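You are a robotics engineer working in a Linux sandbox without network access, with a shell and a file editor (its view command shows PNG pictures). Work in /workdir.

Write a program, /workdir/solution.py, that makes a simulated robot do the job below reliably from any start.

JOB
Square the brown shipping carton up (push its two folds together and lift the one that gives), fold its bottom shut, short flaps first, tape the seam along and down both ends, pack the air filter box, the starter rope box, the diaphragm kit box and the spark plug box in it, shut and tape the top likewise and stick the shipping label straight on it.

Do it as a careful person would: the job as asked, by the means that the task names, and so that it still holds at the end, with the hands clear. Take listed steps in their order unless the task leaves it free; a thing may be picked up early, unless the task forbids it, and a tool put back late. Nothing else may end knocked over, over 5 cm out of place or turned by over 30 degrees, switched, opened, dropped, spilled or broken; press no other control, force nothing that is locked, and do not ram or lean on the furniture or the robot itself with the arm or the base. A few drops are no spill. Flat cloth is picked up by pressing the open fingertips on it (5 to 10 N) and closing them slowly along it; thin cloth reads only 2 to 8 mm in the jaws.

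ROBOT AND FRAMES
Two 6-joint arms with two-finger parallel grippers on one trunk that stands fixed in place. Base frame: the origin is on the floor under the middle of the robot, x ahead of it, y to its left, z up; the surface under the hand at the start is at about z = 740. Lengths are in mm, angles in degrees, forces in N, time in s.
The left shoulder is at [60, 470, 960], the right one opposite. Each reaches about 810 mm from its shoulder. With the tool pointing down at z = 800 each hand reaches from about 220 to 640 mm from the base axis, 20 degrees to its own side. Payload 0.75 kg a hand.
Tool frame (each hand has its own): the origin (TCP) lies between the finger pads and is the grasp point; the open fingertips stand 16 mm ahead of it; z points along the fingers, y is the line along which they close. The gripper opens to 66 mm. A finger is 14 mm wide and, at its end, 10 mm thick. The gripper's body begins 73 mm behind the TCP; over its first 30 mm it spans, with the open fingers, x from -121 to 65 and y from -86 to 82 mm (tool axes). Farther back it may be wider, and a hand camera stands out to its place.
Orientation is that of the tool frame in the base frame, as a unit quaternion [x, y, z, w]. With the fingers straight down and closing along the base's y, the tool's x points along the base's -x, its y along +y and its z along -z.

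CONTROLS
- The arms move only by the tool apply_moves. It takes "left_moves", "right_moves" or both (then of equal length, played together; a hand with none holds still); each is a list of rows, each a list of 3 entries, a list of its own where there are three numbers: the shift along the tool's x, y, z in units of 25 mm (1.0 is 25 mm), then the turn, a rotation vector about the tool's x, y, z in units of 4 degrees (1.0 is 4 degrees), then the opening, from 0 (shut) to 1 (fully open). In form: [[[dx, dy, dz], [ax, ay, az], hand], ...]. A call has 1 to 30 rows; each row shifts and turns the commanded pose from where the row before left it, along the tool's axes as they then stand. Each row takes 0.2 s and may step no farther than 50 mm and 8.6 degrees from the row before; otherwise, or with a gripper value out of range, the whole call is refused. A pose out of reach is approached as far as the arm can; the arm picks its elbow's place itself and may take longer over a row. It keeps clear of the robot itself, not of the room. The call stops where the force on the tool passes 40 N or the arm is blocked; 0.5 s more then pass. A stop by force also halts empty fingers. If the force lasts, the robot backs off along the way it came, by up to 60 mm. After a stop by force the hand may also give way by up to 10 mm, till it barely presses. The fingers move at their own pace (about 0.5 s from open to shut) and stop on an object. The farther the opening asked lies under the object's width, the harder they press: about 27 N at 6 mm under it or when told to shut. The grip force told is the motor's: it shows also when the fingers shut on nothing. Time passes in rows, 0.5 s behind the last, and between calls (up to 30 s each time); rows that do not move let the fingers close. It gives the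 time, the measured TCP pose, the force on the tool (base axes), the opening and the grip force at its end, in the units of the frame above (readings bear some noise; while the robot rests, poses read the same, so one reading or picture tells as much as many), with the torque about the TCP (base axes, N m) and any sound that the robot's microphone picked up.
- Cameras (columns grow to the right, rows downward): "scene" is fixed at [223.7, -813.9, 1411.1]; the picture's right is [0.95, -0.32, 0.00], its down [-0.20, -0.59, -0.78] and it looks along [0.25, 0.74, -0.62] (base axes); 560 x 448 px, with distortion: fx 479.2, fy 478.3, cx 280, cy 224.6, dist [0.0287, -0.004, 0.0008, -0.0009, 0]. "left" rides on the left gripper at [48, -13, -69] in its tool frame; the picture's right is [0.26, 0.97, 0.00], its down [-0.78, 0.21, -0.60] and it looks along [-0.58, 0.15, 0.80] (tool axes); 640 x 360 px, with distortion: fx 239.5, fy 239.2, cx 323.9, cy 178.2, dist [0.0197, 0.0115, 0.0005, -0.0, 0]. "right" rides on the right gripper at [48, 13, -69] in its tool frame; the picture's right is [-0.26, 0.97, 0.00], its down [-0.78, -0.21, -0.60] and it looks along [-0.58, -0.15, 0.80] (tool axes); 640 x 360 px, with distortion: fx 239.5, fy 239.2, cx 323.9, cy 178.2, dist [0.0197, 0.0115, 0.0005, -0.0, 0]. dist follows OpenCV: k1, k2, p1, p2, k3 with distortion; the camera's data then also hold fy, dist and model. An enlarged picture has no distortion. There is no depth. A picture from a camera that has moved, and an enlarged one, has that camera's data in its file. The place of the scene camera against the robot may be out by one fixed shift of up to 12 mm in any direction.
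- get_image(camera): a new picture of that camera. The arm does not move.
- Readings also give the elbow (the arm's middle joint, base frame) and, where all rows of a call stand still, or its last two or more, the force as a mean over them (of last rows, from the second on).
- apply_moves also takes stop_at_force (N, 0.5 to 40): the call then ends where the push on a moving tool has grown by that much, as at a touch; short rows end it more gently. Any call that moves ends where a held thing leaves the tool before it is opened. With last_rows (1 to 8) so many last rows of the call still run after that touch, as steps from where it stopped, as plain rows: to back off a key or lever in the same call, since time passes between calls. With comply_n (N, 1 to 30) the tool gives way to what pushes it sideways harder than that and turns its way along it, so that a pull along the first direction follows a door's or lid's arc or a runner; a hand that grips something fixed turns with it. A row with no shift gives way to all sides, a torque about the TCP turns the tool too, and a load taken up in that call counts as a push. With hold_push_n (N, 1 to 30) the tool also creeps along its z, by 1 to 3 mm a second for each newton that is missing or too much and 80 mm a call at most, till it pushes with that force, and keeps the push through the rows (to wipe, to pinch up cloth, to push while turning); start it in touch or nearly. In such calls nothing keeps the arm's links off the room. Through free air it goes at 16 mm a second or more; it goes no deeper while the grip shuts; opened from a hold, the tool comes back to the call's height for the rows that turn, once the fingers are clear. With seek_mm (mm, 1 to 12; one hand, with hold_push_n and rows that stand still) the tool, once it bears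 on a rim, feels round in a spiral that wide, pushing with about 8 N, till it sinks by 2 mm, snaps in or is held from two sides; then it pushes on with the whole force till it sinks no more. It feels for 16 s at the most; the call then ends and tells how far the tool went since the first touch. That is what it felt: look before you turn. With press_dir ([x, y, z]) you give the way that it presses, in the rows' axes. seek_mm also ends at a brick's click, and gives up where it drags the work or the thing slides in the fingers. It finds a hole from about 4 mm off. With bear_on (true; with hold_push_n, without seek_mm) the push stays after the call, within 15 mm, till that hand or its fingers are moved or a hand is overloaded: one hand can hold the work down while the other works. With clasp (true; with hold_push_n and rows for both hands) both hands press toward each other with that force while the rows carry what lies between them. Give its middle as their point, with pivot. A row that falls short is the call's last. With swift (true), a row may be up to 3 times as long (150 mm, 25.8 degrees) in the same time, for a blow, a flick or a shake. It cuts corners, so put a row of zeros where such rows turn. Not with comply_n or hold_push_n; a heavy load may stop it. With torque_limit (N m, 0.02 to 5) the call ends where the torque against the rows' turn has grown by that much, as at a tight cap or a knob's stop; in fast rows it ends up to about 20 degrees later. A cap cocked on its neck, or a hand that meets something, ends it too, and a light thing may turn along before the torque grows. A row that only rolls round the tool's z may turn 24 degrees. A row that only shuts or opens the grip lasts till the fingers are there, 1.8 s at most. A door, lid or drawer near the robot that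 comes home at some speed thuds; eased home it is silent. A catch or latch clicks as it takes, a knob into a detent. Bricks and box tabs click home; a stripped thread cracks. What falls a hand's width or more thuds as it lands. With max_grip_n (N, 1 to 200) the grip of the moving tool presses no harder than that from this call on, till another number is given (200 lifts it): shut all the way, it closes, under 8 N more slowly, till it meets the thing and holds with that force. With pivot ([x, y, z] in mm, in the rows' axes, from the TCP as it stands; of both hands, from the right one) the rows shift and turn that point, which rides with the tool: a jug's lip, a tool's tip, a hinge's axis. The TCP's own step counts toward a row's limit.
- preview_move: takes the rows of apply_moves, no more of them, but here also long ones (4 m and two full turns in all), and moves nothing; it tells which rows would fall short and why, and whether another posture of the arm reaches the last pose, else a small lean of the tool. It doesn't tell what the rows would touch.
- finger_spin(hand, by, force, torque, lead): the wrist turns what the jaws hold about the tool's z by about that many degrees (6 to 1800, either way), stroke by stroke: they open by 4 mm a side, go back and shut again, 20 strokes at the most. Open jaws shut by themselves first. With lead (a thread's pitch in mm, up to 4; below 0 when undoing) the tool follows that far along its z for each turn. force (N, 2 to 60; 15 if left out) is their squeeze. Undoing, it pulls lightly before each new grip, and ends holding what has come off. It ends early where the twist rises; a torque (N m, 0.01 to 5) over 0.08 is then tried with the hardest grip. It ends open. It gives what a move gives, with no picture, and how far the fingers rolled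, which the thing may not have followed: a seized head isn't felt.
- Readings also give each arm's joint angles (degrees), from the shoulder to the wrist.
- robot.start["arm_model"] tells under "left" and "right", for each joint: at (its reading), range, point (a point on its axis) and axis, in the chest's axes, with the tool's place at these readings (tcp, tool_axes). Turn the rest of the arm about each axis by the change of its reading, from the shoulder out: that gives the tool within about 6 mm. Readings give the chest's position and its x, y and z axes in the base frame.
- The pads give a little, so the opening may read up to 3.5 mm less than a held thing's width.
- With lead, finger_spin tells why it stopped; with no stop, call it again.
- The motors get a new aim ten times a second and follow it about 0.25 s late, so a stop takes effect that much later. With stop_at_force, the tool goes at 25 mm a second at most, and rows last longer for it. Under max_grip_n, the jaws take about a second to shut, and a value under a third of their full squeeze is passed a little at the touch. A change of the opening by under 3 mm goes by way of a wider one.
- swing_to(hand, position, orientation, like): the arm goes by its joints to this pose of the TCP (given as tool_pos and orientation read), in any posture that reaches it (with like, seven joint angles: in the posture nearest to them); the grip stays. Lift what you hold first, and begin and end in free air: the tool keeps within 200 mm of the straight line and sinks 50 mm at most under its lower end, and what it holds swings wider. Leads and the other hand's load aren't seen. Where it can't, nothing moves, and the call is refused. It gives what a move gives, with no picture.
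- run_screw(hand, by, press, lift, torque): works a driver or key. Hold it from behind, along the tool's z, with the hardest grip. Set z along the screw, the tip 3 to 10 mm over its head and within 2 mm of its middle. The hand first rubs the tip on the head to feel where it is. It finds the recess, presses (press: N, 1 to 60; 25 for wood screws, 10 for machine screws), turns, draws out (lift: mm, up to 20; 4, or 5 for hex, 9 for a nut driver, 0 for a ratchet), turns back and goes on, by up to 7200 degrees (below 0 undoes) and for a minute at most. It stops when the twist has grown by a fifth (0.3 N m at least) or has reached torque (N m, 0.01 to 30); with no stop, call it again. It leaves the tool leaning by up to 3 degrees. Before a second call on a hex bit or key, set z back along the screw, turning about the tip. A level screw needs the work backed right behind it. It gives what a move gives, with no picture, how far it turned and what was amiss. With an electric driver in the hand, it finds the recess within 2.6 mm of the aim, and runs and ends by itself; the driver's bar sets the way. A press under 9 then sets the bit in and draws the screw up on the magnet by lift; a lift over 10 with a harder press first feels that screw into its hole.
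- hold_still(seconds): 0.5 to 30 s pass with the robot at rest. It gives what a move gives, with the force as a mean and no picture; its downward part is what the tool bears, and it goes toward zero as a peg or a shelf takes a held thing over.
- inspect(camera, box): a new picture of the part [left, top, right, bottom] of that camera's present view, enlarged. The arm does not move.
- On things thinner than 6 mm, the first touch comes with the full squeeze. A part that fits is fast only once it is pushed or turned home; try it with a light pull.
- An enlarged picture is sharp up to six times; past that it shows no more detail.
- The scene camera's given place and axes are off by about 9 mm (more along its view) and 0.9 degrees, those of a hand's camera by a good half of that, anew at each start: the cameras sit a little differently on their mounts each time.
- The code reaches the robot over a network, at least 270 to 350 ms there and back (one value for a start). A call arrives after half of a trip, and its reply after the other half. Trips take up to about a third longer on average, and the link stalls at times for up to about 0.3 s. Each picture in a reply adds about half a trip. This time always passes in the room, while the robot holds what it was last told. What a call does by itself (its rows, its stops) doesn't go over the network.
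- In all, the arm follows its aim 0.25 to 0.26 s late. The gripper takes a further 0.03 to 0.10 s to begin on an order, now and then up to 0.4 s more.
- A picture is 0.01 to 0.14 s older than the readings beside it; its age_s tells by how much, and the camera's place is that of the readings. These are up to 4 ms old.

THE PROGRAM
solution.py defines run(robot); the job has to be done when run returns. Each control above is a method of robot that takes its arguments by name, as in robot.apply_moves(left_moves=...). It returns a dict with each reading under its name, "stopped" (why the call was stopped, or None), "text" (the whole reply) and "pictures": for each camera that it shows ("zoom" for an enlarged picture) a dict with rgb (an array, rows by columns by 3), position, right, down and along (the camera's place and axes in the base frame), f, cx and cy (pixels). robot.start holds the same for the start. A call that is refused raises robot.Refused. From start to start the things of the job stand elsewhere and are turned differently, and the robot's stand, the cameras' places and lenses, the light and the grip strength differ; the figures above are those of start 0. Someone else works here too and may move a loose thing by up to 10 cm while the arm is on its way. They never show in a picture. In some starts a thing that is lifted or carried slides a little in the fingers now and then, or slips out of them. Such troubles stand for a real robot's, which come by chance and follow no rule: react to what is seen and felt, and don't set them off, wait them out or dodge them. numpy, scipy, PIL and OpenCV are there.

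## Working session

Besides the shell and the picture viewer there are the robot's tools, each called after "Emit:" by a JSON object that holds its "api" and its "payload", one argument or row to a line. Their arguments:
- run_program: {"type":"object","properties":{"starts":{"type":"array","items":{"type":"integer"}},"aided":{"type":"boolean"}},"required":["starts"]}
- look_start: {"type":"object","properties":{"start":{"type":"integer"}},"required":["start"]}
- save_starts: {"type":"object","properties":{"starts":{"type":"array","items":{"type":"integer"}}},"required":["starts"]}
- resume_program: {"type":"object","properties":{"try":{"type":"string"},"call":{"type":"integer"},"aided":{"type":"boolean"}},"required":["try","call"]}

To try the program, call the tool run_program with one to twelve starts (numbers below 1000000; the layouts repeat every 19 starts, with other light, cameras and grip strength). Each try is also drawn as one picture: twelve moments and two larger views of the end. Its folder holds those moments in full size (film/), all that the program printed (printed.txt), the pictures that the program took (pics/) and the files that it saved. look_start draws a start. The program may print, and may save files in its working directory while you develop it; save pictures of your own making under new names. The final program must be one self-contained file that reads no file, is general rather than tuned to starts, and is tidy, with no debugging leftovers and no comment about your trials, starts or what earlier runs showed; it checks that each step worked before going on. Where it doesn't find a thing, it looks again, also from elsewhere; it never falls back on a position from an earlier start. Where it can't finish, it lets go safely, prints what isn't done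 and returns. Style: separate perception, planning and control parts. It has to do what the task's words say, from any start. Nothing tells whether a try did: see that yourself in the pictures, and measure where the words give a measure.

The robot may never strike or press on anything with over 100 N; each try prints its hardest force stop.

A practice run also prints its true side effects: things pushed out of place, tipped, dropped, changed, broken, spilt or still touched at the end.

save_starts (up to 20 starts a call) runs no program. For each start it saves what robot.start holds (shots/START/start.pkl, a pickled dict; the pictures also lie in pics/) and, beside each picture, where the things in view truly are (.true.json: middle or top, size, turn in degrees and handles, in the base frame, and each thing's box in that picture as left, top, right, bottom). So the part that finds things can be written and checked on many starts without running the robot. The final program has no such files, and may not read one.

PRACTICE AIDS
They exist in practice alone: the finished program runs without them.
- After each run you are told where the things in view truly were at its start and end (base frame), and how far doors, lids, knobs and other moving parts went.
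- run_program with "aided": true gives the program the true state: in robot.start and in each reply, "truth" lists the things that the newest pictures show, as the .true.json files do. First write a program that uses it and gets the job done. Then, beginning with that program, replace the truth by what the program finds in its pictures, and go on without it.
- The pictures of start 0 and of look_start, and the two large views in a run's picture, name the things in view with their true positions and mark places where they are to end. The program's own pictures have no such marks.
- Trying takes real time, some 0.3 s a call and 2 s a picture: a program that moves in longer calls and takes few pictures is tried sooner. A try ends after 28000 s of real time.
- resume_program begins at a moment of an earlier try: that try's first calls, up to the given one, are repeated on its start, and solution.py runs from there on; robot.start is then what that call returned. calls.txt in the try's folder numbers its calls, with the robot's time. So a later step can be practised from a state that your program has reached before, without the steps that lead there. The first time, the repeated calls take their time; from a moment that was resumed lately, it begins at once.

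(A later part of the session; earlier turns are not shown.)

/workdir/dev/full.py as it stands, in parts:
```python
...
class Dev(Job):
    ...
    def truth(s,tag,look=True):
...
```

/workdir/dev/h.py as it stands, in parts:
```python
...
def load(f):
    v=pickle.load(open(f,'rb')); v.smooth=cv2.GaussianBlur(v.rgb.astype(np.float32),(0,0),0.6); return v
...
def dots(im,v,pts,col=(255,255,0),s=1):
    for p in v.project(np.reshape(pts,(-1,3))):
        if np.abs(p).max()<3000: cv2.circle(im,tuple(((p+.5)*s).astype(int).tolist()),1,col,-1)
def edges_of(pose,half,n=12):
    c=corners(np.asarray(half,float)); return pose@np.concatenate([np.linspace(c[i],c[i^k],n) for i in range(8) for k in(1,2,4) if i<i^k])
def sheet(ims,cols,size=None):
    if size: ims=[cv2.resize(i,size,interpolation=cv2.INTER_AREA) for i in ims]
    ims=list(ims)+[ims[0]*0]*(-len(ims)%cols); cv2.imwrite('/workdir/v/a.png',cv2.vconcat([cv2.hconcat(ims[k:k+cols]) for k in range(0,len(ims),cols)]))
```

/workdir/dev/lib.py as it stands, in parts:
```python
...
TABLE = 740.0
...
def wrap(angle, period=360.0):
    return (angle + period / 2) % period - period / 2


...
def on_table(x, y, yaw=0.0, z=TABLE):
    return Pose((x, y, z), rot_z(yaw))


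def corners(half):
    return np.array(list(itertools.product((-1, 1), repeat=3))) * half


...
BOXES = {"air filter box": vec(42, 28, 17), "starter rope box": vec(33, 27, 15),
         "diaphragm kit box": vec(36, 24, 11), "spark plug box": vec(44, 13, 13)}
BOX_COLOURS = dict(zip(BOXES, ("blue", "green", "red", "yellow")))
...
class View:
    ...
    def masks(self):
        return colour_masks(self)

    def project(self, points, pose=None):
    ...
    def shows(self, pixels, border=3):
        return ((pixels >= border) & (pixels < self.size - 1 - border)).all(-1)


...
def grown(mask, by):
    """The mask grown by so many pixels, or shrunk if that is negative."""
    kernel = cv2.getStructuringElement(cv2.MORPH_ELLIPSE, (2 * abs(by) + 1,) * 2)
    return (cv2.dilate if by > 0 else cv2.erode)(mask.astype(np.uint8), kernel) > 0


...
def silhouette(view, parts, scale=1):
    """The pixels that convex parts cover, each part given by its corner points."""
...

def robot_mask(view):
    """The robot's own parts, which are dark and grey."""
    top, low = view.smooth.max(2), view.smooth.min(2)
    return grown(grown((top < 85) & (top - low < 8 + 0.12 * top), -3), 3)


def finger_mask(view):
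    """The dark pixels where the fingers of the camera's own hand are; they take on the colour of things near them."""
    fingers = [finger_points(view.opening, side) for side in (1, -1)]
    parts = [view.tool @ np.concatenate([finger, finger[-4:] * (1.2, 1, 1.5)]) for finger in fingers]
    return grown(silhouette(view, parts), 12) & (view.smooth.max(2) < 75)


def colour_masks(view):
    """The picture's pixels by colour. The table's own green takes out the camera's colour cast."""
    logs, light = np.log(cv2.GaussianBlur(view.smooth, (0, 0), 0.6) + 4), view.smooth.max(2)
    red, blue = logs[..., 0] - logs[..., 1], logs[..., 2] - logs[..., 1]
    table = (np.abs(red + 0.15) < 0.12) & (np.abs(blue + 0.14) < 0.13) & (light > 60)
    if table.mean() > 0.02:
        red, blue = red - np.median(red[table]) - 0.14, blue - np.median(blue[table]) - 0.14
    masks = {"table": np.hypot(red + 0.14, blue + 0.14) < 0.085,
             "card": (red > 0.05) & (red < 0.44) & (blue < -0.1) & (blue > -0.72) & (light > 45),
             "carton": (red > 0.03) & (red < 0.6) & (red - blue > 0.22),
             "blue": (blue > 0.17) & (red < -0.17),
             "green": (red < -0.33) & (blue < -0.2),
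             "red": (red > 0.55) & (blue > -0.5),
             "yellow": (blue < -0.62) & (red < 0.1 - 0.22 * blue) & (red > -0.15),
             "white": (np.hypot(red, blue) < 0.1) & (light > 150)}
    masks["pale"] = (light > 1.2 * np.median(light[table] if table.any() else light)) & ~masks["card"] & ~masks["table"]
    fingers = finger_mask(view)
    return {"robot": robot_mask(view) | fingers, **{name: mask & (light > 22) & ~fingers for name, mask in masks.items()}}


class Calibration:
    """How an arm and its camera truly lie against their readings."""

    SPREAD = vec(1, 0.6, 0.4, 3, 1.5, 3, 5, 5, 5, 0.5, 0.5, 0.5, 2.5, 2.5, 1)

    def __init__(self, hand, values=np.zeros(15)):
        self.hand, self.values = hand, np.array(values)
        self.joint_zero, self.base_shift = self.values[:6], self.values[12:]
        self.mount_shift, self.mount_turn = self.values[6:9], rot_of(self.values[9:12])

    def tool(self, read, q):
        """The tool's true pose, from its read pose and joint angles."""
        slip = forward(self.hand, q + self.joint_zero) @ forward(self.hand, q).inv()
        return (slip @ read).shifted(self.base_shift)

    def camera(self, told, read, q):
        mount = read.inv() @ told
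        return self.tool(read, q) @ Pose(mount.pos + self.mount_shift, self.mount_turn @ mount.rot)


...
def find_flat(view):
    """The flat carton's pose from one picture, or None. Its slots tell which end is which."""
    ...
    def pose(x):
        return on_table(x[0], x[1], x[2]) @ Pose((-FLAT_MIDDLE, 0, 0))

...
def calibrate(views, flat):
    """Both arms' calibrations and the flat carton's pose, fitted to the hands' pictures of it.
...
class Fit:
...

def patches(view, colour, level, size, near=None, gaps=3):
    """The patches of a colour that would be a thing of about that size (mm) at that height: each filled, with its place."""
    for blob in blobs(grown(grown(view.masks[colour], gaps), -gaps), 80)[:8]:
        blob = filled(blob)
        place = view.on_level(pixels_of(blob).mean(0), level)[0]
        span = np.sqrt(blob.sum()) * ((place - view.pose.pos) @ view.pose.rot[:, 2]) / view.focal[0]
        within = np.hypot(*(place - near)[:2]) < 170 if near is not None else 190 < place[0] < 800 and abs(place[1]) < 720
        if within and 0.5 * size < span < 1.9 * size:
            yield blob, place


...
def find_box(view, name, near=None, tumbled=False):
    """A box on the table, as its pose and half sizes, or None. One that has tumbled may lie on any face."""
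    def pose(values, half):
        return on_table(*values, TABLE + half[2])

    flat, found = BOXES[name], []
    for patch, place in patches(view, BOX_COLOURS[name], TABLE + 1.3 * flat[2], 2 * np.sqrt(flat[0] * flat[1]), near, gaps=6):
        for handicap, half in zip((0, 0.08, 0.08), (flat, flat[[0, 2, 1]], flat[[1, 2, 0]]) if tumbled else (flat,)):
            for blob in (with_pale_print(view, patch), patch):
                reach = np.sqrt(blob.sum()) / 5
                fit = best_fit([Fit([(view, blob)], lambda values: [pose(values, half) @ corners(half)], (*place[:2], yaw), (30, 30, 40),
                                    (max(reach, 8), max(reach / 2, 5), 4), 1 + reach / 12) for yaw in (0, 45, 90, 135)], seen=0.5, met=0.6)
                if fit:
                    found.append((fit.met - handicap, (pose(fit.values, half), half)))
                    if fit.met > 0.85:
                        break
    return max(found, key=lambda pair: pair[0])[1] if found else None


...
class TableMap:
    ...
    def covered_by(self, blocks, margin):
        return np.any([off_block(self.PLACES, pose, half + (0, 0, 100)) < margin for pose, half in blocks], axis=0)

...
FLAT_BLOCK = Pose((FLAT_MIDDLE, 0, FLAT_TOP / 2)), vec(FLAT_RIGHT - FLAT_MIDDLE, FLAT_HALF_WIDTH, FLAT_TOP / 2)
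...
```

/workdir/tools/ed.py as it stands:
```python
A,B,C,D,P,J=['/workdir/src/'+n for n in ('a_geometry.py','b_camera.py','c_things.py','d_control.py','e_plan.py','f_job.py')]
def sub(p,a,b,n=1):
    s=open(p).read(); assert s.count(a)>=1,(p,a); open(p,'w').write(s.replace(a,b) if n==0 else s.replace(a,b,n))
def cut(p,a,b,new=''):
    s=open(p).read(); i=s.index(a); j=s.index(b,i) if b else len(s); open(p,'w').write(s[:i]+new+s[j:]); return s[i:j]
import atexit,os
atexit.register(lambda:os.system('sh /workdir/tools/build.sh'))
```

```bash
cd /workdir; for k in 14 9 13 1 3; do echo "--- $k"; cut -c1-210 runs/060_start$k/notes.txt | grep -v "FAIL in\|== \|CK " | head -32; done
```

```text
--- 14
[40 t106 c15] calibrate_arms  no carton 
[53 t140 c21] survey  air[290 319]90(1,-1,-0) sta[523 214]2(-0,-3,-1) dia[ 394 -367]26(-221,-470,-60) spa[428 307]21(1,-1,-1) gun -7,-4,0 label -4,-5,-1
[58 t151 c22] see_box spa air[290 319]90(1,-1,-0) sta[523 214]2(-0,-3,-1) dia[ 394 -367]26(-221,-470,-60) spa[427 306]22(0,-2,-0) gun -7,-4,0 label -4,-5,-1
[63 t159 c22] take_box spa  True
[69 t170 c23] put_box_down  air[290 319]90(1,-1,-0) sta[523 214]2(-0,-3,-1) dia[ 394 -367]26(-221,-470,-60) spa[260 440]90(0,-1,0) gun -7,-4,0 label -4,-5,-1
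[74 t176 c23] see_box sta air[290 319]90(1,-1,-0) sta[523 210]3(-0,-7,-0) dia[ 394 -367]26(-221,-470,-60) spa[260 440]90(0,-1,0) gun -7,-4,0 label -4,-5,-1
[80 t185 c23] take_box sta  True
[87 t197 c24] put_box_down  air[290 319]90(1,-1,-0) dia[ 394 -367]26(-221,-470,-60) spa[260 440]90(0,-1,0) sta[330 430]90(2,0,0) gun -7,-4,0 label -4,-5,-1
[87 t197 c24] take_box dia  False
[96 t223 c25] recover  no carton 
[96 t223 c26] take_box dia  False
[105 t249 c28] recover  no carton 
[105 t249 c28] take_box dia  False
[114 t276 c30] recover  no carton 
--- 9
[40 t109 c15] calibrate_arms  flat [443.   7.] -95 c 2 err [-0. -0.] 0.3 
[53 t144 c28] survey  air[361 311]64(-3,-0,-1) sta[639 -85]-3(0,0,0) dia[416 198]-8(-1,1,1) spa[650  86]89(-0,-0,0) gun 1,2,3 label 6,3,-0
[59 t167 c31] see_box air air[363 311]65(-1,-0,0) sta[639 -85]-3(0,0,0) dia[416 198]-8(-1,1,1) spa[650  86]89(-0,-0,0) gun 1,2,3 label 6,3,-0
[64 t175 c31] take_box air  True
[70 t184 c31] put_box_down  sta[639 -85]-3(0,0,0) dia[416 198]-8(-1,1,1) spa[650  86]89(-0,-0,0) air[270 320]90(1,0,1) gun 1,2,3 label 6,3,-0
[75 t192 c32] see_box dia sta[639 -85]-3(0,0,0) dia[416 197]-8(-1,-0,1) spa[650  86]89(-0,-0,0) air[270 320]90(1,0,1) gun 1,2,3 label 6,3,-0
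[79 t199 c32] take_box dia  True
[86 t211 c32] put_box_down  sta[639 -85]-3(0,0,0) spa[650  86]89(-0,-0,0) air[270 320]90(1,0,1) dia[280 420]0(-4,3,0) gun 1,2,3 label 6,3,-0
[86 t211 c32] take_box spa  False
[88 t215 c33] see_box spa sta[639 -85]-3(0,0,0) spa[650  86]89(-0,0,0) air[270 320]90(1,0,1) dia[280 420]0(-4,3,0) gun 1,2,3 label 6,3,-0
[97 t233 c34] see_box spa sta[639 -85]-3(0,0,0) spa[572 214]95(-1,-0,-0) air[270 320]90(1,0,1) dia[280 420]0(-4,3,0) gun 1,2,3 label 6,3,-0
[97 t233 c34] drag_box spa sta[639 -85]-3(0,0,0) spa[572 214]95(-1,-0,-0) air[270 320]90(1,0,1) dia[280 420]0(-4,3,0) gun 1,2,3 label 6,3,-0
[102 t243 c34] see_box spa sta[639 -85]-3(0,0,0) spa[573 215]95(-0,1,-0) air[270 320]90(1,0,1) dia[280 420]0(-4,3,0) gun 1,2,3 label 6,3,-0
[107 t251 c34] take_box spa  True
[115 t265 c35] put_box_down  sta[639 -85]-3(0,0,0) air[270 320]90(1,0,1) dia[280 420]0(-4,3,0) spa[340 320]90(-1,-1,0) gun 1,2,3 label 6,3,-0
[115 t265 c35] take_box sta  False
[117 t270 c35] see_box sta sta[639 -85]-3(0,-0,-0) air[270 320]90(1,0,1) dia[280 420]0(-4,3,0) spa[340 320]90(-1,-1,0) gun 1,2,3 label 6,3,-0
[127 t300 c36] see_box sta sta[627  16]-24(-0,0,-0) air[270 320]90(1,0,1) dia[280 420]0(-4,3,0) spa[340 320]90(-1,-1,0) gun 1,2,3 label 6,3,-0
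[127 t300 c36] drag_box sta sta[627  16]-24(-0,0,-0) air[270 320]90(1,0,1) dia[280 420]0(-4,3,0) spa[340 320]90(-1,-1,0) gun 1,2,3 label 6,3,-0
[127 t300 c36] take_box sta  False
[131 t307 c37] see_box sta sta[627  16]-23(-0,-0,1) air[270 320]90(1,0,1) dia[280 420]0(-4,3,0) spa[340 320]90(-1,-1,0) gun 1,2,3 label 6,3,-0
[139 t326 c38] see_box sta sta[624 138]-16(-1,0,0) air[270 320]90(1,0,1) dia[280 420]0(-4,3,0) spa[340 320]90(-1,-1,0) gun 1,2,3 label 6,3,-0
[139 t326 c38] drag_box sta sta[624 138]-16(-1,0,0) air[270 320]90(1,0,1) dia[280 420]0(-4,3,0) spa[340 320]90(-1,-1,0) gun 1,2,3 label 6,3,-0
[146 t339 c39] see_box sta sta[625 138]-16(-0,-0,0) air[270 320]90(1,0,1) dia[280 420]0(-4,3,0) spa[340 320]90(-1,-1,0) gun 1,2,3 label 6,3,-0
[154 t355 c40] see_box sta sta[625 138]-14(-0,0,2) air[270 320]90(1,0,1) dia[280 420]0(-4,3,0) spa[340 320]90(-1,-1,0) gun 1,2,3 label 6,3,-0
[167 t378 c42] see_box sta sta[624 138]-16(-1,0,0) air[270 320]90(1,0,1) dia[280 420]0(-4,3,0) spa[340 320]90(-1,-1,0) gun 1,2,3 label 6,3,-0
[176 t394 c43] see_box sta sta[625 138]-14(-0,0,2) air[270 320]90(1,0,1) dia[280 420]0(-4,3,0) spa[340 320]90(-1,-1,0) gun 1,2,3 label 6,3,-0
[180 t400 c43] recover  flat [443.   7.] -95 c 2 err [-0. -0.] 0.3 
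[187 t414 c45] see_box sta sta[624 138]-16(-1,0,0) air[270 320]90(1,0,1) dia[280 420]0(-4,3,0) spa[340 320]90(-1,-1,0) gun 1,2,3 label 6,3,-0
[203 t447 c47] recover  flat [443.   7.] -95 c 2 err [-0. -0.] 0.4 
[210 t461 c49] see_box sta sta[624 138]-16(-1,0,0) air[270 320]90(1,0,1) dia[280 420]0(-4,3,0) spa[340 320]90(-1,-1,0) gun 1,2,3 label 6,3,-0
[219 t478 c50] see_box sta sta[624 138]-13(-1,-0,3) air[270 320]90(1,0,1) dia[280 420]0(-4,3,0) spa[340 320]90(-1,-1,0) gun 1,2,3 label 6,3,-0
--- 13
[40 t111 c15] calibrate_arms  no carton 
[53 t144 c25] survey  air[341 259]61(1,3,1) sta[635 328]88(2,4,1) dia[675 172]63(5,4,-0) spa[464 257]87(4,2,1) gun 3,3,1 label 4,2,-0
[58 t160 c26] see_box air air[343 258]61(3,2,1) sta[635 328]88(2,4,1) dia[675 172]63(5,4,-0) spa[464 257]87(4,2,1) gun 3,3,1 label 4,2,-0
[63 t168 c26] take_box air  True
[70 t178 c26] put_box_down  sta[635 328]88(2,4,1) dia[675 172]63(5,4,-0) spa[464 257]87(4,2,1) air[330 320]90(3,5,0) gun 3,3,1 label 4,2,-0
[74 t181 c27] see_box spa sta[635 328]88(2,4,1) dia[675 172]63(5,4,-0) spa[464 258]87(4,3,1) air[330 320]90(3,5,0) gun 3,3,1 label 4,2,-0
[78 t188 c27] take_box spa  True
[85 t200 c27] put_box_down  sta[635 328]88(2,4,1) dia[675 172]63(5,4,-0) air[330 320]90(3,5,0) spa[300 440]90(3,3,1) gun 3,3,1 label 4,2,-0
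[90 t211 c29] see_box sta sta[653 327]87(20,3,-0) dia[675 172]63(5,4,-0) air[330 320]90(3,5,0) spa[300 440]90(3,3,1) gun 3,3,1 label 4,2,-0
[90 t211 c29] take_box sta  False
[96 t220 c30] see_box sta sta[636 328]88(3,4,1) dia[675 172]63(5,4,-0) air[330 320]90(3,5,0) spa[300 440]90(3,3,1) gun 3,3,1 label 4,2,-0
[103 t234 c31] see_box sta sta[559 326]85(3,4,-0) dia[675 172]63(5,4,-0) air[330 320]90(3,5,0) spa[300 440]90(3,3,1) gun 3,3,1 label 4,2,-0
[103 t234 c31] drag_box sta sta[559 326]85(3,4,-0) dia[675 172]63(5,4,-0) air[330 320]90(3,5,0) spa[300 440]90(3,3,1) gun 3,3,1 label 4,2,-0
[107 t241 c32] see_box sta sta[562 325]86(6,3,1) dia[675 172]63(5,4,-0) air[330 320]90(3,5,0) spa[300 440]90(3,3,1) gun 3,3,1 label 4,2,-0
[111 t248 c32] take_box sta  True
[118 t259 c32] put_box_down  dia[675 172]63(5,4,-0) air[330 320]90(3,5,0) spa[300 440]90(3,3,1) sta[370 430]90(3,4,2) gun 3,3,1 label 4,2,-0
[118 t259 c32] take_box dia  False
[122 t266 c33] see_box dia dia[675 172]63(5,4,-0) air[330 320]90(3,5,0) spa[300 440]90(3,3,1) sta[370 430]90(3,4,2) gun 3,3,1 label 4,2,-0
[129 t280 c34] see_box dia dia[595 265]68(3,4,0) air[330 320]90(3,5,0) spa[300 440]90(3,3,1) sta[370 430]90(3,4,2) gun 3,3,1 label 4,2,-0
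[129 t280 c34] drag_box dia dia[595 265]68(3,4,0) air[330 320]90(3,5,0) spa[300 440]90(3,3,1) sta[370 430]90(3,4,2) gun 3,3,1 label 4,2,-0
[133 t287 c35] see_box dia dia[595 264]68(3,3,0) air[330 320]90(3,5,0) spa[300 440]90(3,3,1) sta[370 430]90(3,4,2) gun 3,3,1 label 4,2,-0
[138 t295 c35] take_box dia  True
[144 t307 c36] put_box_down  air[330 320]90(3,5,0) spa[300 440]90(3,3,1) sta[370 430]90(3,4,2) dia[330 540]0(2,3,0) gun 3,3,1 label 4,2,-0
[147 t312 c36] see_flat  flat [455.  55.] -90 c 2 err [4. 2.] 0.4 
[154 t328 c37] slide_flat  flat [446.  54.] -95 c 2 err [-2.  3.] -1.5 
[156 t331 c37] see_flat  flat [446.  54.] -95 c 2 err [4. 2.] 0.3 
[164 t344 c38] press_folds    384.16144760597143
[165 t346 c38] press_folds     372.21842765074126
[166 t349 c38] press_folds     364.4385373187249
[167 t349 c38] lift_fold  true K[441 -10 773] y-95 Z[57 -5] c23 B[0 -0 0 0] T[0 -0 0 0] err [ 3. -4. -4.] 0.2 
[168 t352 c38] press_folds     336.5507886356143
[169 t356 c38] press_folds     183.60960423338142
--- 1
[39 t106 c16] calibrate_arms  no carton 
[52 t139 c23] survey  air[362 352]162(7,-1,-0) sta[643  85]60(5,-5,-1) dia[553 362]44(8,-4,-0) spa[576 231]106(7,-5,-1) gun -2,-5,0 label 2,-6,-1
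[57 t152 c24] see_box air air[362 350]161(7,-3,-1) sta[643  85]60(5,-5,-1) dia[553 362]44(8,-4,-0) spa[576 231]106(7,-5,-1) gun -2,-5,0 label 2,-6,-1
[62 t160 c24] take_box air  True
[69 t171 c24] put_box_down  sta[643  85]60(5,-5,-1) dia[553 362]44(8,-4,-0) spa[576 231]106(7,-5,-1) air[330 320]90(6,-2,-1) gun -2,-5,0 label 2,-6,-1
[69 t171 c24] take_box sta  False
[73 t181 c25] see_box sta sta[642  84]61(4,-6,-0) dia[553 362]44(8,-4,-0) spa[576 231]106(7,-5,-1) air[330 320]90(6,-2,-1) gun -2,-5,0 label 2,-6,-1
[83 t199 c27] see_box sta sta[595 125]61(5,-5,-1) dia[553 362]44(8,-4,-0) spa[576 231]106(7,-5,-1) air[330 320]90(6,-2,-1) gun -2,-5,0 label 2,-6,-1
[83 t199 c27] drag_box sta sta[595 125]61(5,-5,-1) dia[553 362]44(8,-4,-0) spa[576 231]106(7,-5,-1) air[330 320]90(6,-2,-1) gun -2,-5,0 label 2,-6,-1
[83 t199 c27] take_box sta  False
[87 t205 c28] see_box sta sta[595 125]61(5,-5,-1) dia[553 362]44(8,-4,-0) spa[576 231]106(7,-5,-1) air[330 320]90(6,-2,-1) gun -2,-5,0 label 2,-6,-1
[91 t212 c28] recover  no carton 
[91 t212 c28] take_box sta  False
[95 t220 c30] see_box sta sta[594 125]61(4,-5,-1) dia[553 362]44(8,-4,-0) spa[576 231]106(7,-5,-1) air[330 320]90(6,-2,-1) gun -2,-5,0 label 2,-6,-1
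[99 t227 c30] recover  no carton 
[99 t227 c31] take_box sta  False
[103 t235 c31] see_box sta sta[595 125]61(5,-5,-1) dia[553 362]44(8,-4,-0) spa[576 231]106(7,-5,-1) air[330 320]90(6,-2,-1) gun -2,-5,0 label 2,-6,-1
[107 t241 c32] recover  no carton 
--- 3
[41 t108 c13] recover  
[78 t199 c23] calibrate_arms  flat [317. -72.] -107 c 2 err [3. 4.] 1.0 
[91 t232 c34] survey  air[345 285]57(-1,4,2) sta[388 153]106(1,4,2) dia[497  53]55(3,6,0) spa[497 160]116(-0,6,1) gun 8,7,1 label 9,3,1
[96 t254 c41] see_box air air[345 285]56(-1,4,1) sta[388 153]106(1,4,2) dia[497  53]55(3,6,0) spa[497 160]116(-0,6,1) gun 8,7,1 label 9,3,1
[100 t261 c41] take_box air  True
[112 t288 c51] see_box sta sta[388 154]105(1,5,1) dia[497  53]55(3,6,0) spa[497 160]116(-0,6,1) gun 8,7,1 label 9,3,1
[116 t296 c52] see_box sta sta[387 155]105(0,6,1) dia[497  53]55(3,6,0) spa[497 160]116(-0,6,1) gun 8,7,1 label 9,3,1
[121 t304 c52] take_box sta  True
[136 t334 c59] see_box spa dia[497  53]55(3,6,0) spa[497 161]116(0,7,1) gun 8,7,1 label 9,3,1
[142 t342 c59] take_box spa  True
```

```bash
cd /workdir; tail -8 runs/060_start13/notes.txt | cut -c1-200; grep -h "CK" runs/060_start*/notes.txt | tr '\n' ';'; cat > dev/t_map.py <<'E'
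import sys
from h import *
ims=[]
for r in sys.argv[1:]:
    j=pickle.load(open(f'../runs/{r}/ck_s2.pkl','rb'))['state']['job']; T=j['table']
    im=np.zeros((*T.bare.shape,3),np.uint8); im[T.white]=200; im[T.bare]=(0,90,0); im[j['bare']]+=np.uint8((0,50,0))*(im[j['bare']][:,1:2]<200)
    if j['board']: im[T.covered_by(j['board'][:1],0)]//=2; im[T.covered_by(j['board'][:1],0),0]+=100
    im[T.covered_by([(j['flat']@FLAT_BLOCK[0],FLAT_BLOCK[1])],0)]=(100,150,200); im[T.covered_by(list(j['boxes'].values()),0)]=(0,0,255)
    im=cv2.resize(im[::-1,::-1],None,fx=5,fy=5,interpolation=cv2.INTER_NEAREST)
    for x in range(200,820,100): im[int((815-x)/2)]=im[int((815-x)/2)]//2+60
    for y in range(-200,700,100): im[:,int((695-y)/2)]=im[:,int((695-y)/2)]//2+(60 if y else 120)
    cv2.putText(im,r,(5,15),0,.5,(0,255,255),1); ims.append(im); print(r,[(p.pos.round(),h) for p,h in j['board'][:1]])
sheet(ims,3)
E
cd dev; python3 t_map.py 060_start14 060_start9 060_start13 060_start1 060_start3
```

```text
[175 t373 c39] see_carton  true K[445  31 817] y-96 Z[57 -6] c78 B[0 -0 0 0] T[0 -0 0 0] err [5. 3. 0.] 0.2 
[180 t383 c39] recover  true K[446  31 817] y-96 Z[57 -6] c78 B[0 -0 0 0] T[0 -0 0 0] err [ 5.  3. -0.] 0.1 
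[184 t390 c42] see_carton  true K[445  31 817] y-96 Z[57 -6] c78 B[0 -0 0 0] T[0 -0 0 0] err [ 5.  3. -0.] 0.1 
[190 t407 c43] press_folds    257.0708358276081
[191 t410 c43] press_folds     186.98873562813478
[192 t414 c43] press_folds     233.10151879514186
[197 t427 c44] see_carton  true K[446  31 818] y-95 Z[57 -5] c83 B[0 -0 0 0] T[0 -0 0 0] err [5. 3. 0.] 0.0 
[198 t430 c44] CK s4 call 198
[40 t118 c16] CK s1 call 40;[53 t147 c23] CK s2 call 53;[41 t123 c16] CK s1 call 41;[54 t155 c25] CK s2 call 54;[145 t308 c36] CK s3 call 145;[198 t430 c44] CK s4 call 198;[41 t118 c15] CK s1 call 41;[54 t146 c21] CK s2 call 54;[79 t208 c24] CK s1 call 79;[92 t243 c34] CK s2 call 92;[41 t121 c15] CK s1 call 41;[54 t158 c28] CK s2 call 54;060_start14 [(array([780., 150., 740.]), array([100., 250.,  60.]))]
060_start9 [(array([790.,  95., 740.]), array([100., 235.,  60.]))]
060_start13 [(array([830., 150., 740.]), array([100., 240.,  60.]))]
060_start1 [(array([810., 185., 740.]), array([100., 255.,  60.]))]
060_start3 [(array([680.,  95., 740.]), array([100., 245.,  60.]))]
```

View /workdir/v/a.png

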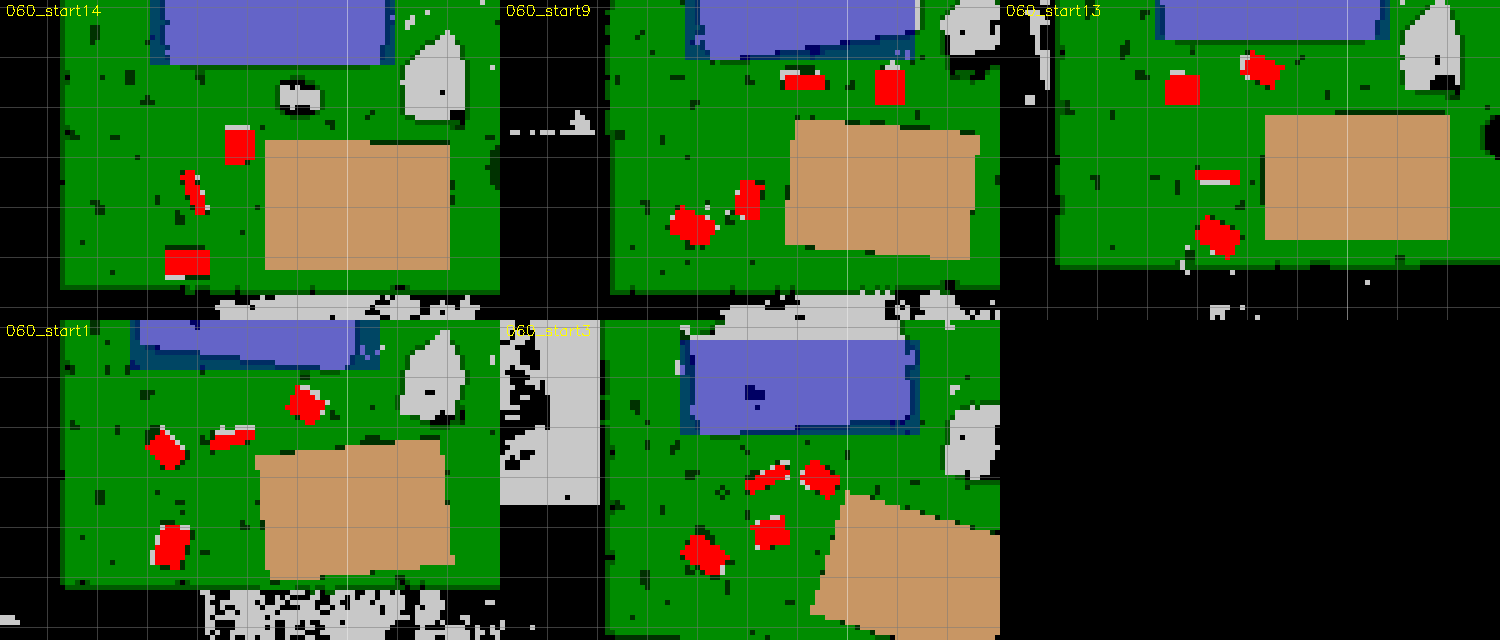

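```bash
cd /workdir/dev; cat > t.py <<'E'
from h import *
fs=sorted(glob.glob('../runs/060_start3/views/*.view')); vs=[load(f) for f in fs[:30]]
print([f[-9:-5]+v.hand[0] for f,v in zip(fs,vs)])
for a in (0,15):
    f=find_flat(vs[a]); print(f.pos,f.yaw)
    A,F,sh=calibrate(vs[a+1:a+15],f); print(F.pos,F.yaw,np.round(np.array(sh)*100), A['left'].values,A['right'].values)
ims=[v.rgb[...,::-1] for v in vs[:6]]
for r,ns in (('9',(141,142,143,144,58,74)),('13',(89,90,107)),):
    for f in sorted(glob.glob(f'../runs/060_start{r}/views/*.view')):
        if int(f[-9:-5]) in ns: print(f); ims.append(load(f).rgb[...,::-1])
sheet(ims,3,(480,270))
E
python3 t.py
```

```text
['0004r', '0006r', '0008r', '0011r', '0014r', '0016r', '0018r', '0020r', '0023l', '0025l', '0028l', '0031l', '0033l', '0035l', '0037l', '0043r', '0045r', '0047r', '0050r', '0053r', '0055r', '0057r', '0059r', '0062l', '0064l', '0067l', '0070l', '0072l', '0074l', '0076l']
[300.5 -91.9 740. ] -108.2295899838581
[319.2 -67.9 740. ] -106.22418536403842 [31. 30. 27. 44. 40. 38. 41. 17. 49. 23. 44. 43. 21. 39.] [-0.4 -0.1  0.1 -0.9  1.4  3.6  8.6  0.3 -7.6 -0.  -0.4 -0.1  0.6  0.2 -0.3] [ 1.3  0.3 -0.3 -1.  -2.3 -1.  -4.  -2.3  1.9  0.3 -0.1 -0.  -0.7 -0.2 -2. ]
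[300.1 -91.7 740. ] -108.04344841764922
[319.8 -68.  740. ] -106.21200447567035 [31. 26. 25. 46. 36. 36. 40. 22. 51. 29. 44. 43. 25. 39.] [-0.5 -0.2  0.1 -0.9  1.4  3.6  7.9  0.2 -7.3 -0.1 -0.4 -0.1  0.6  0.1 -0.9] [ 1.2  0.3 -0.3 -1.  -2.3 -1.  -4.1 -2.4  1.7  0.3 -0.1 -0.  -0.7 -0.1 -1.6]
../runs/060_start9/views/0144.view
../runs/060_start13/views/0090.view
../runs/060_start13/views/0107.view
```

View /workdir/v/a.png

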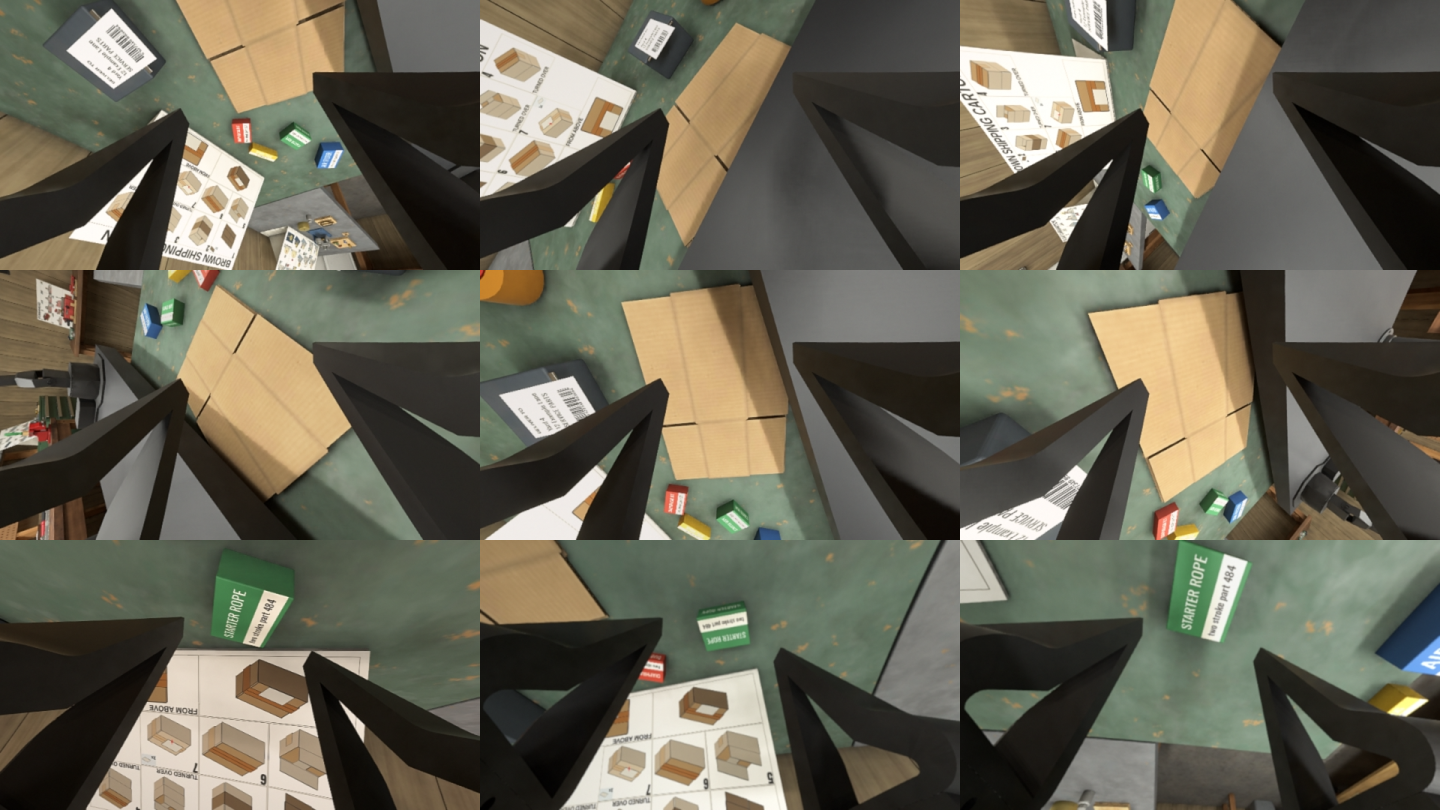

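```bash
cd /workdir/dev; cat > t_b.py <<'E'
"""box finder against truth over all saved views of some runs"""
from h import *
import sys,warnings
ims=[]; n=ok=0; t0=time.time()
for r in sys.argv[1:]:
  for f in sorted(glob.glob(f'../runs/{r}/views/*.view')):
    if int(f[-9:-5])<42: continue
    v=load(f)
    for name in BOXES:
        t=v.truth.get(name)
        if not t or t['centre'][2]>765: continue
        P=on_table(*t['centre'][:2],t['yaw'],TABLE+BOXES[name][2]); px=v.project(P@corners(BOXES[name])); sil=silhouette(v,[P@corners(BOXES[name])])
        if v.shows(px).sum()<5 or sil.sum()<1800 or (sil&finger_mask(v)).sum()>0.1*sil.sum(): continue
        b=find_box(v,name,near=P.pos); n+=1
        if b and np.hypot(*(b[0].pos-P.pos)[:2])<11 and abs(wrap(b[0].yaw-P.yaw,180))<6: ok+=1; continue
        print(f[8:],name[:3],b and ((b[0].pos-P.pos).round(),round(wrap(b[0].yaw-P.yaw,180))))
        c=px.mean(0).astype(int).clip(0,(639,359)); R=int(max(50,np.ptp(px,axis=0).max()*.7)); m=np.zeros_like(v.rgb); m[v.masks['pale']]=120; m[v.masks[BOX_COLOURS[name]]]=255; m[v.masks['robot']]=(90,0,0)
        im=v.rgb[...,::-1].copy()
        if b: dots(im,v,edges_of(*b))
        ims.append(np.vstack([cv2.resize(cv2.copyMakeBorder(x,R,R,R,R,0)[c[1]:c[1]+2*R,c[0]:c[0]+2*R],(140,140)) for x in (im,m)]))
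print(ok,n,time.time()-t0)
if ims: sheet(ims[:30],10)
E
python3 t_b.py 060_start14 060_start9 060_start13 060_start1 060_start3
```

```text
060_start14/views/0047.view dia None
060_start9/views/0129.view sta None
060_start9/views/0144.view sta None
060_start9/views/0150.view sta None
060_start9/views/0152.view sta None
060_start9/views/0159.view sta None
060_start9/views/0161.view sta None
060_start9/views/0163.view sta None
060_start9/views/0165.view sta None
060_start9/views/0172.view sta None
060_start9/views/0174.view sta None
060_start9/views/0185.view sta None
060_start9/views/0191.view sta None
060_start9/views/0193.view sta None
060_start9/views/0195.view sta None
060_start9/views/0197.view sta None
060_start9/views/0199.view sta None
060_start9/views/0208.view sta None
060_start9/views/0215.view sta None
060_start9/views/0217.view sta None
060_start9/views/0223.view sta None
060_start9/views/0230.view sta None
060_start13/views/0045.view air None
060_start13/views/0088.view sta None
060_start13/views/0090.view sta (array([20.,  3.,  0.]), 0)
060_start13/views/0092.view sta None
060_start13/views/0094.view sta None
060_start13/views/0094.view dia (array([23., -6.,  0.]), 1)
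060_start13/views/0120.view dia None
060_start1/views/0071.view sta None
060_start1/views/0081.view sta None
060_start1/views/0085.view sta None
060_start1/views/0093.view sta None
060_start1/views/0101.view sta None
060_start3/views/0062.view sta (array([-21., -16.,   0.]), -7)
060_start3/views/0070.view dia None
060_start3/views/0083.view air None
060_start3/views/0085.view dia None
060_start3/views/0110.view sta None
57 96 25.224277019500732
```

View /workdir/v/a.png

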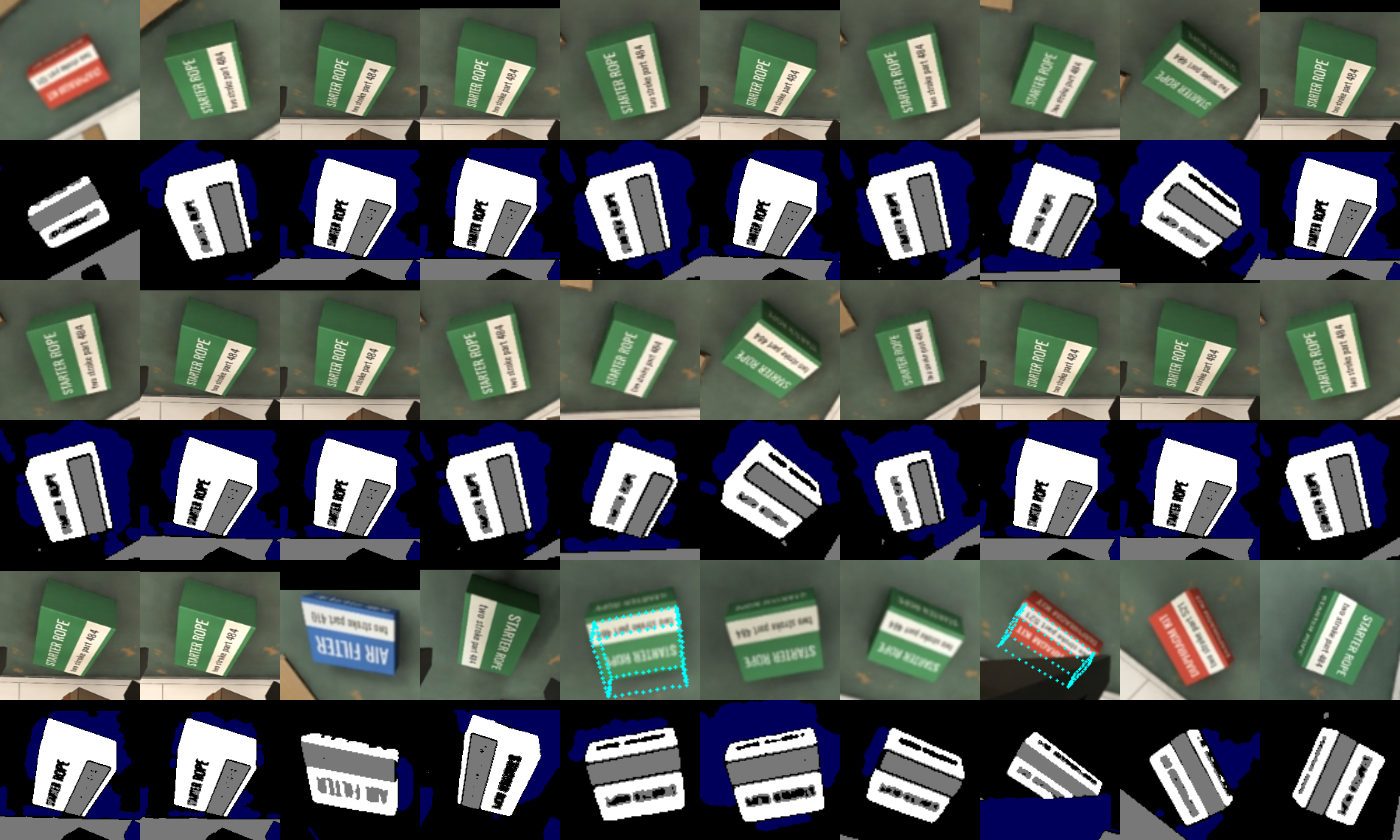

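```bash
cd /workdir; PYTHONPATH=tools python3 - <<'E'
from ed import *
cut(B,"def robot_mask(","def finger_mask(")
cut(B,"    fingers = finger_mask(view)\n","\n\nclass Calibration",'''    fingers, shade = finger_mask(view), (red < -0.07) & (red + blue < -0.12)
    grey = (light < 85) & (light - view.smooth.min(2) < 8 + 0.12 * light) & ~shade
    return {"robot": grown(grown(grey, -3), 3) | fingers, **{name: mask & (light > 22) & ~fingers for name, mask in masks.items()}}
''')
sub(C,"def patches(view, colour, level, size, near=None, gaps=3):","def patches(view, colour, level, size, near=None, gaps=0.05):")
sub(C,'''each filled, with its place."""
''','''each filled, with its place.

    Gaps of up to twice that share of the size are bridged.
    """
    gaps = 1 + int(gaps * size * view.focal[0] / max(view.pose.pos[2] - level, 110))
''')
sub(C,"near, gaps=6):","near, gaps=0.2):")
E
cd dev; python3 t_b.py 060_start14 060_start9 060_start13 060_start1 060_start3; cat > t.py <<'E'
from h import *
ims=[]
for r,k in (('14',20),('9',30),('13',-1),('1',-2),('3',-1),('13',-2)):
    v=load(sorted(glob.glob(f'../runs/060_start{r}/views/*.view'))[k]); im=v.rgb[...,::-1].copy(); m=np.zeros_like(im)
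    for n,c in (('table',(0,90,0)),('carton',(60,120,160)),('white',(255,255,255)),('robot',(120,0,0))): m[v.masks[n]]=c
    ims+=[im,m]
sheet(ims,4,(384,216))
E
python3 t.py
```

```text
060_start3/views/0062.view sta (array([-21., -16.,   0.]), -7)
060_start3/views/0070.view dia None
94 96 21.50085139274597
```

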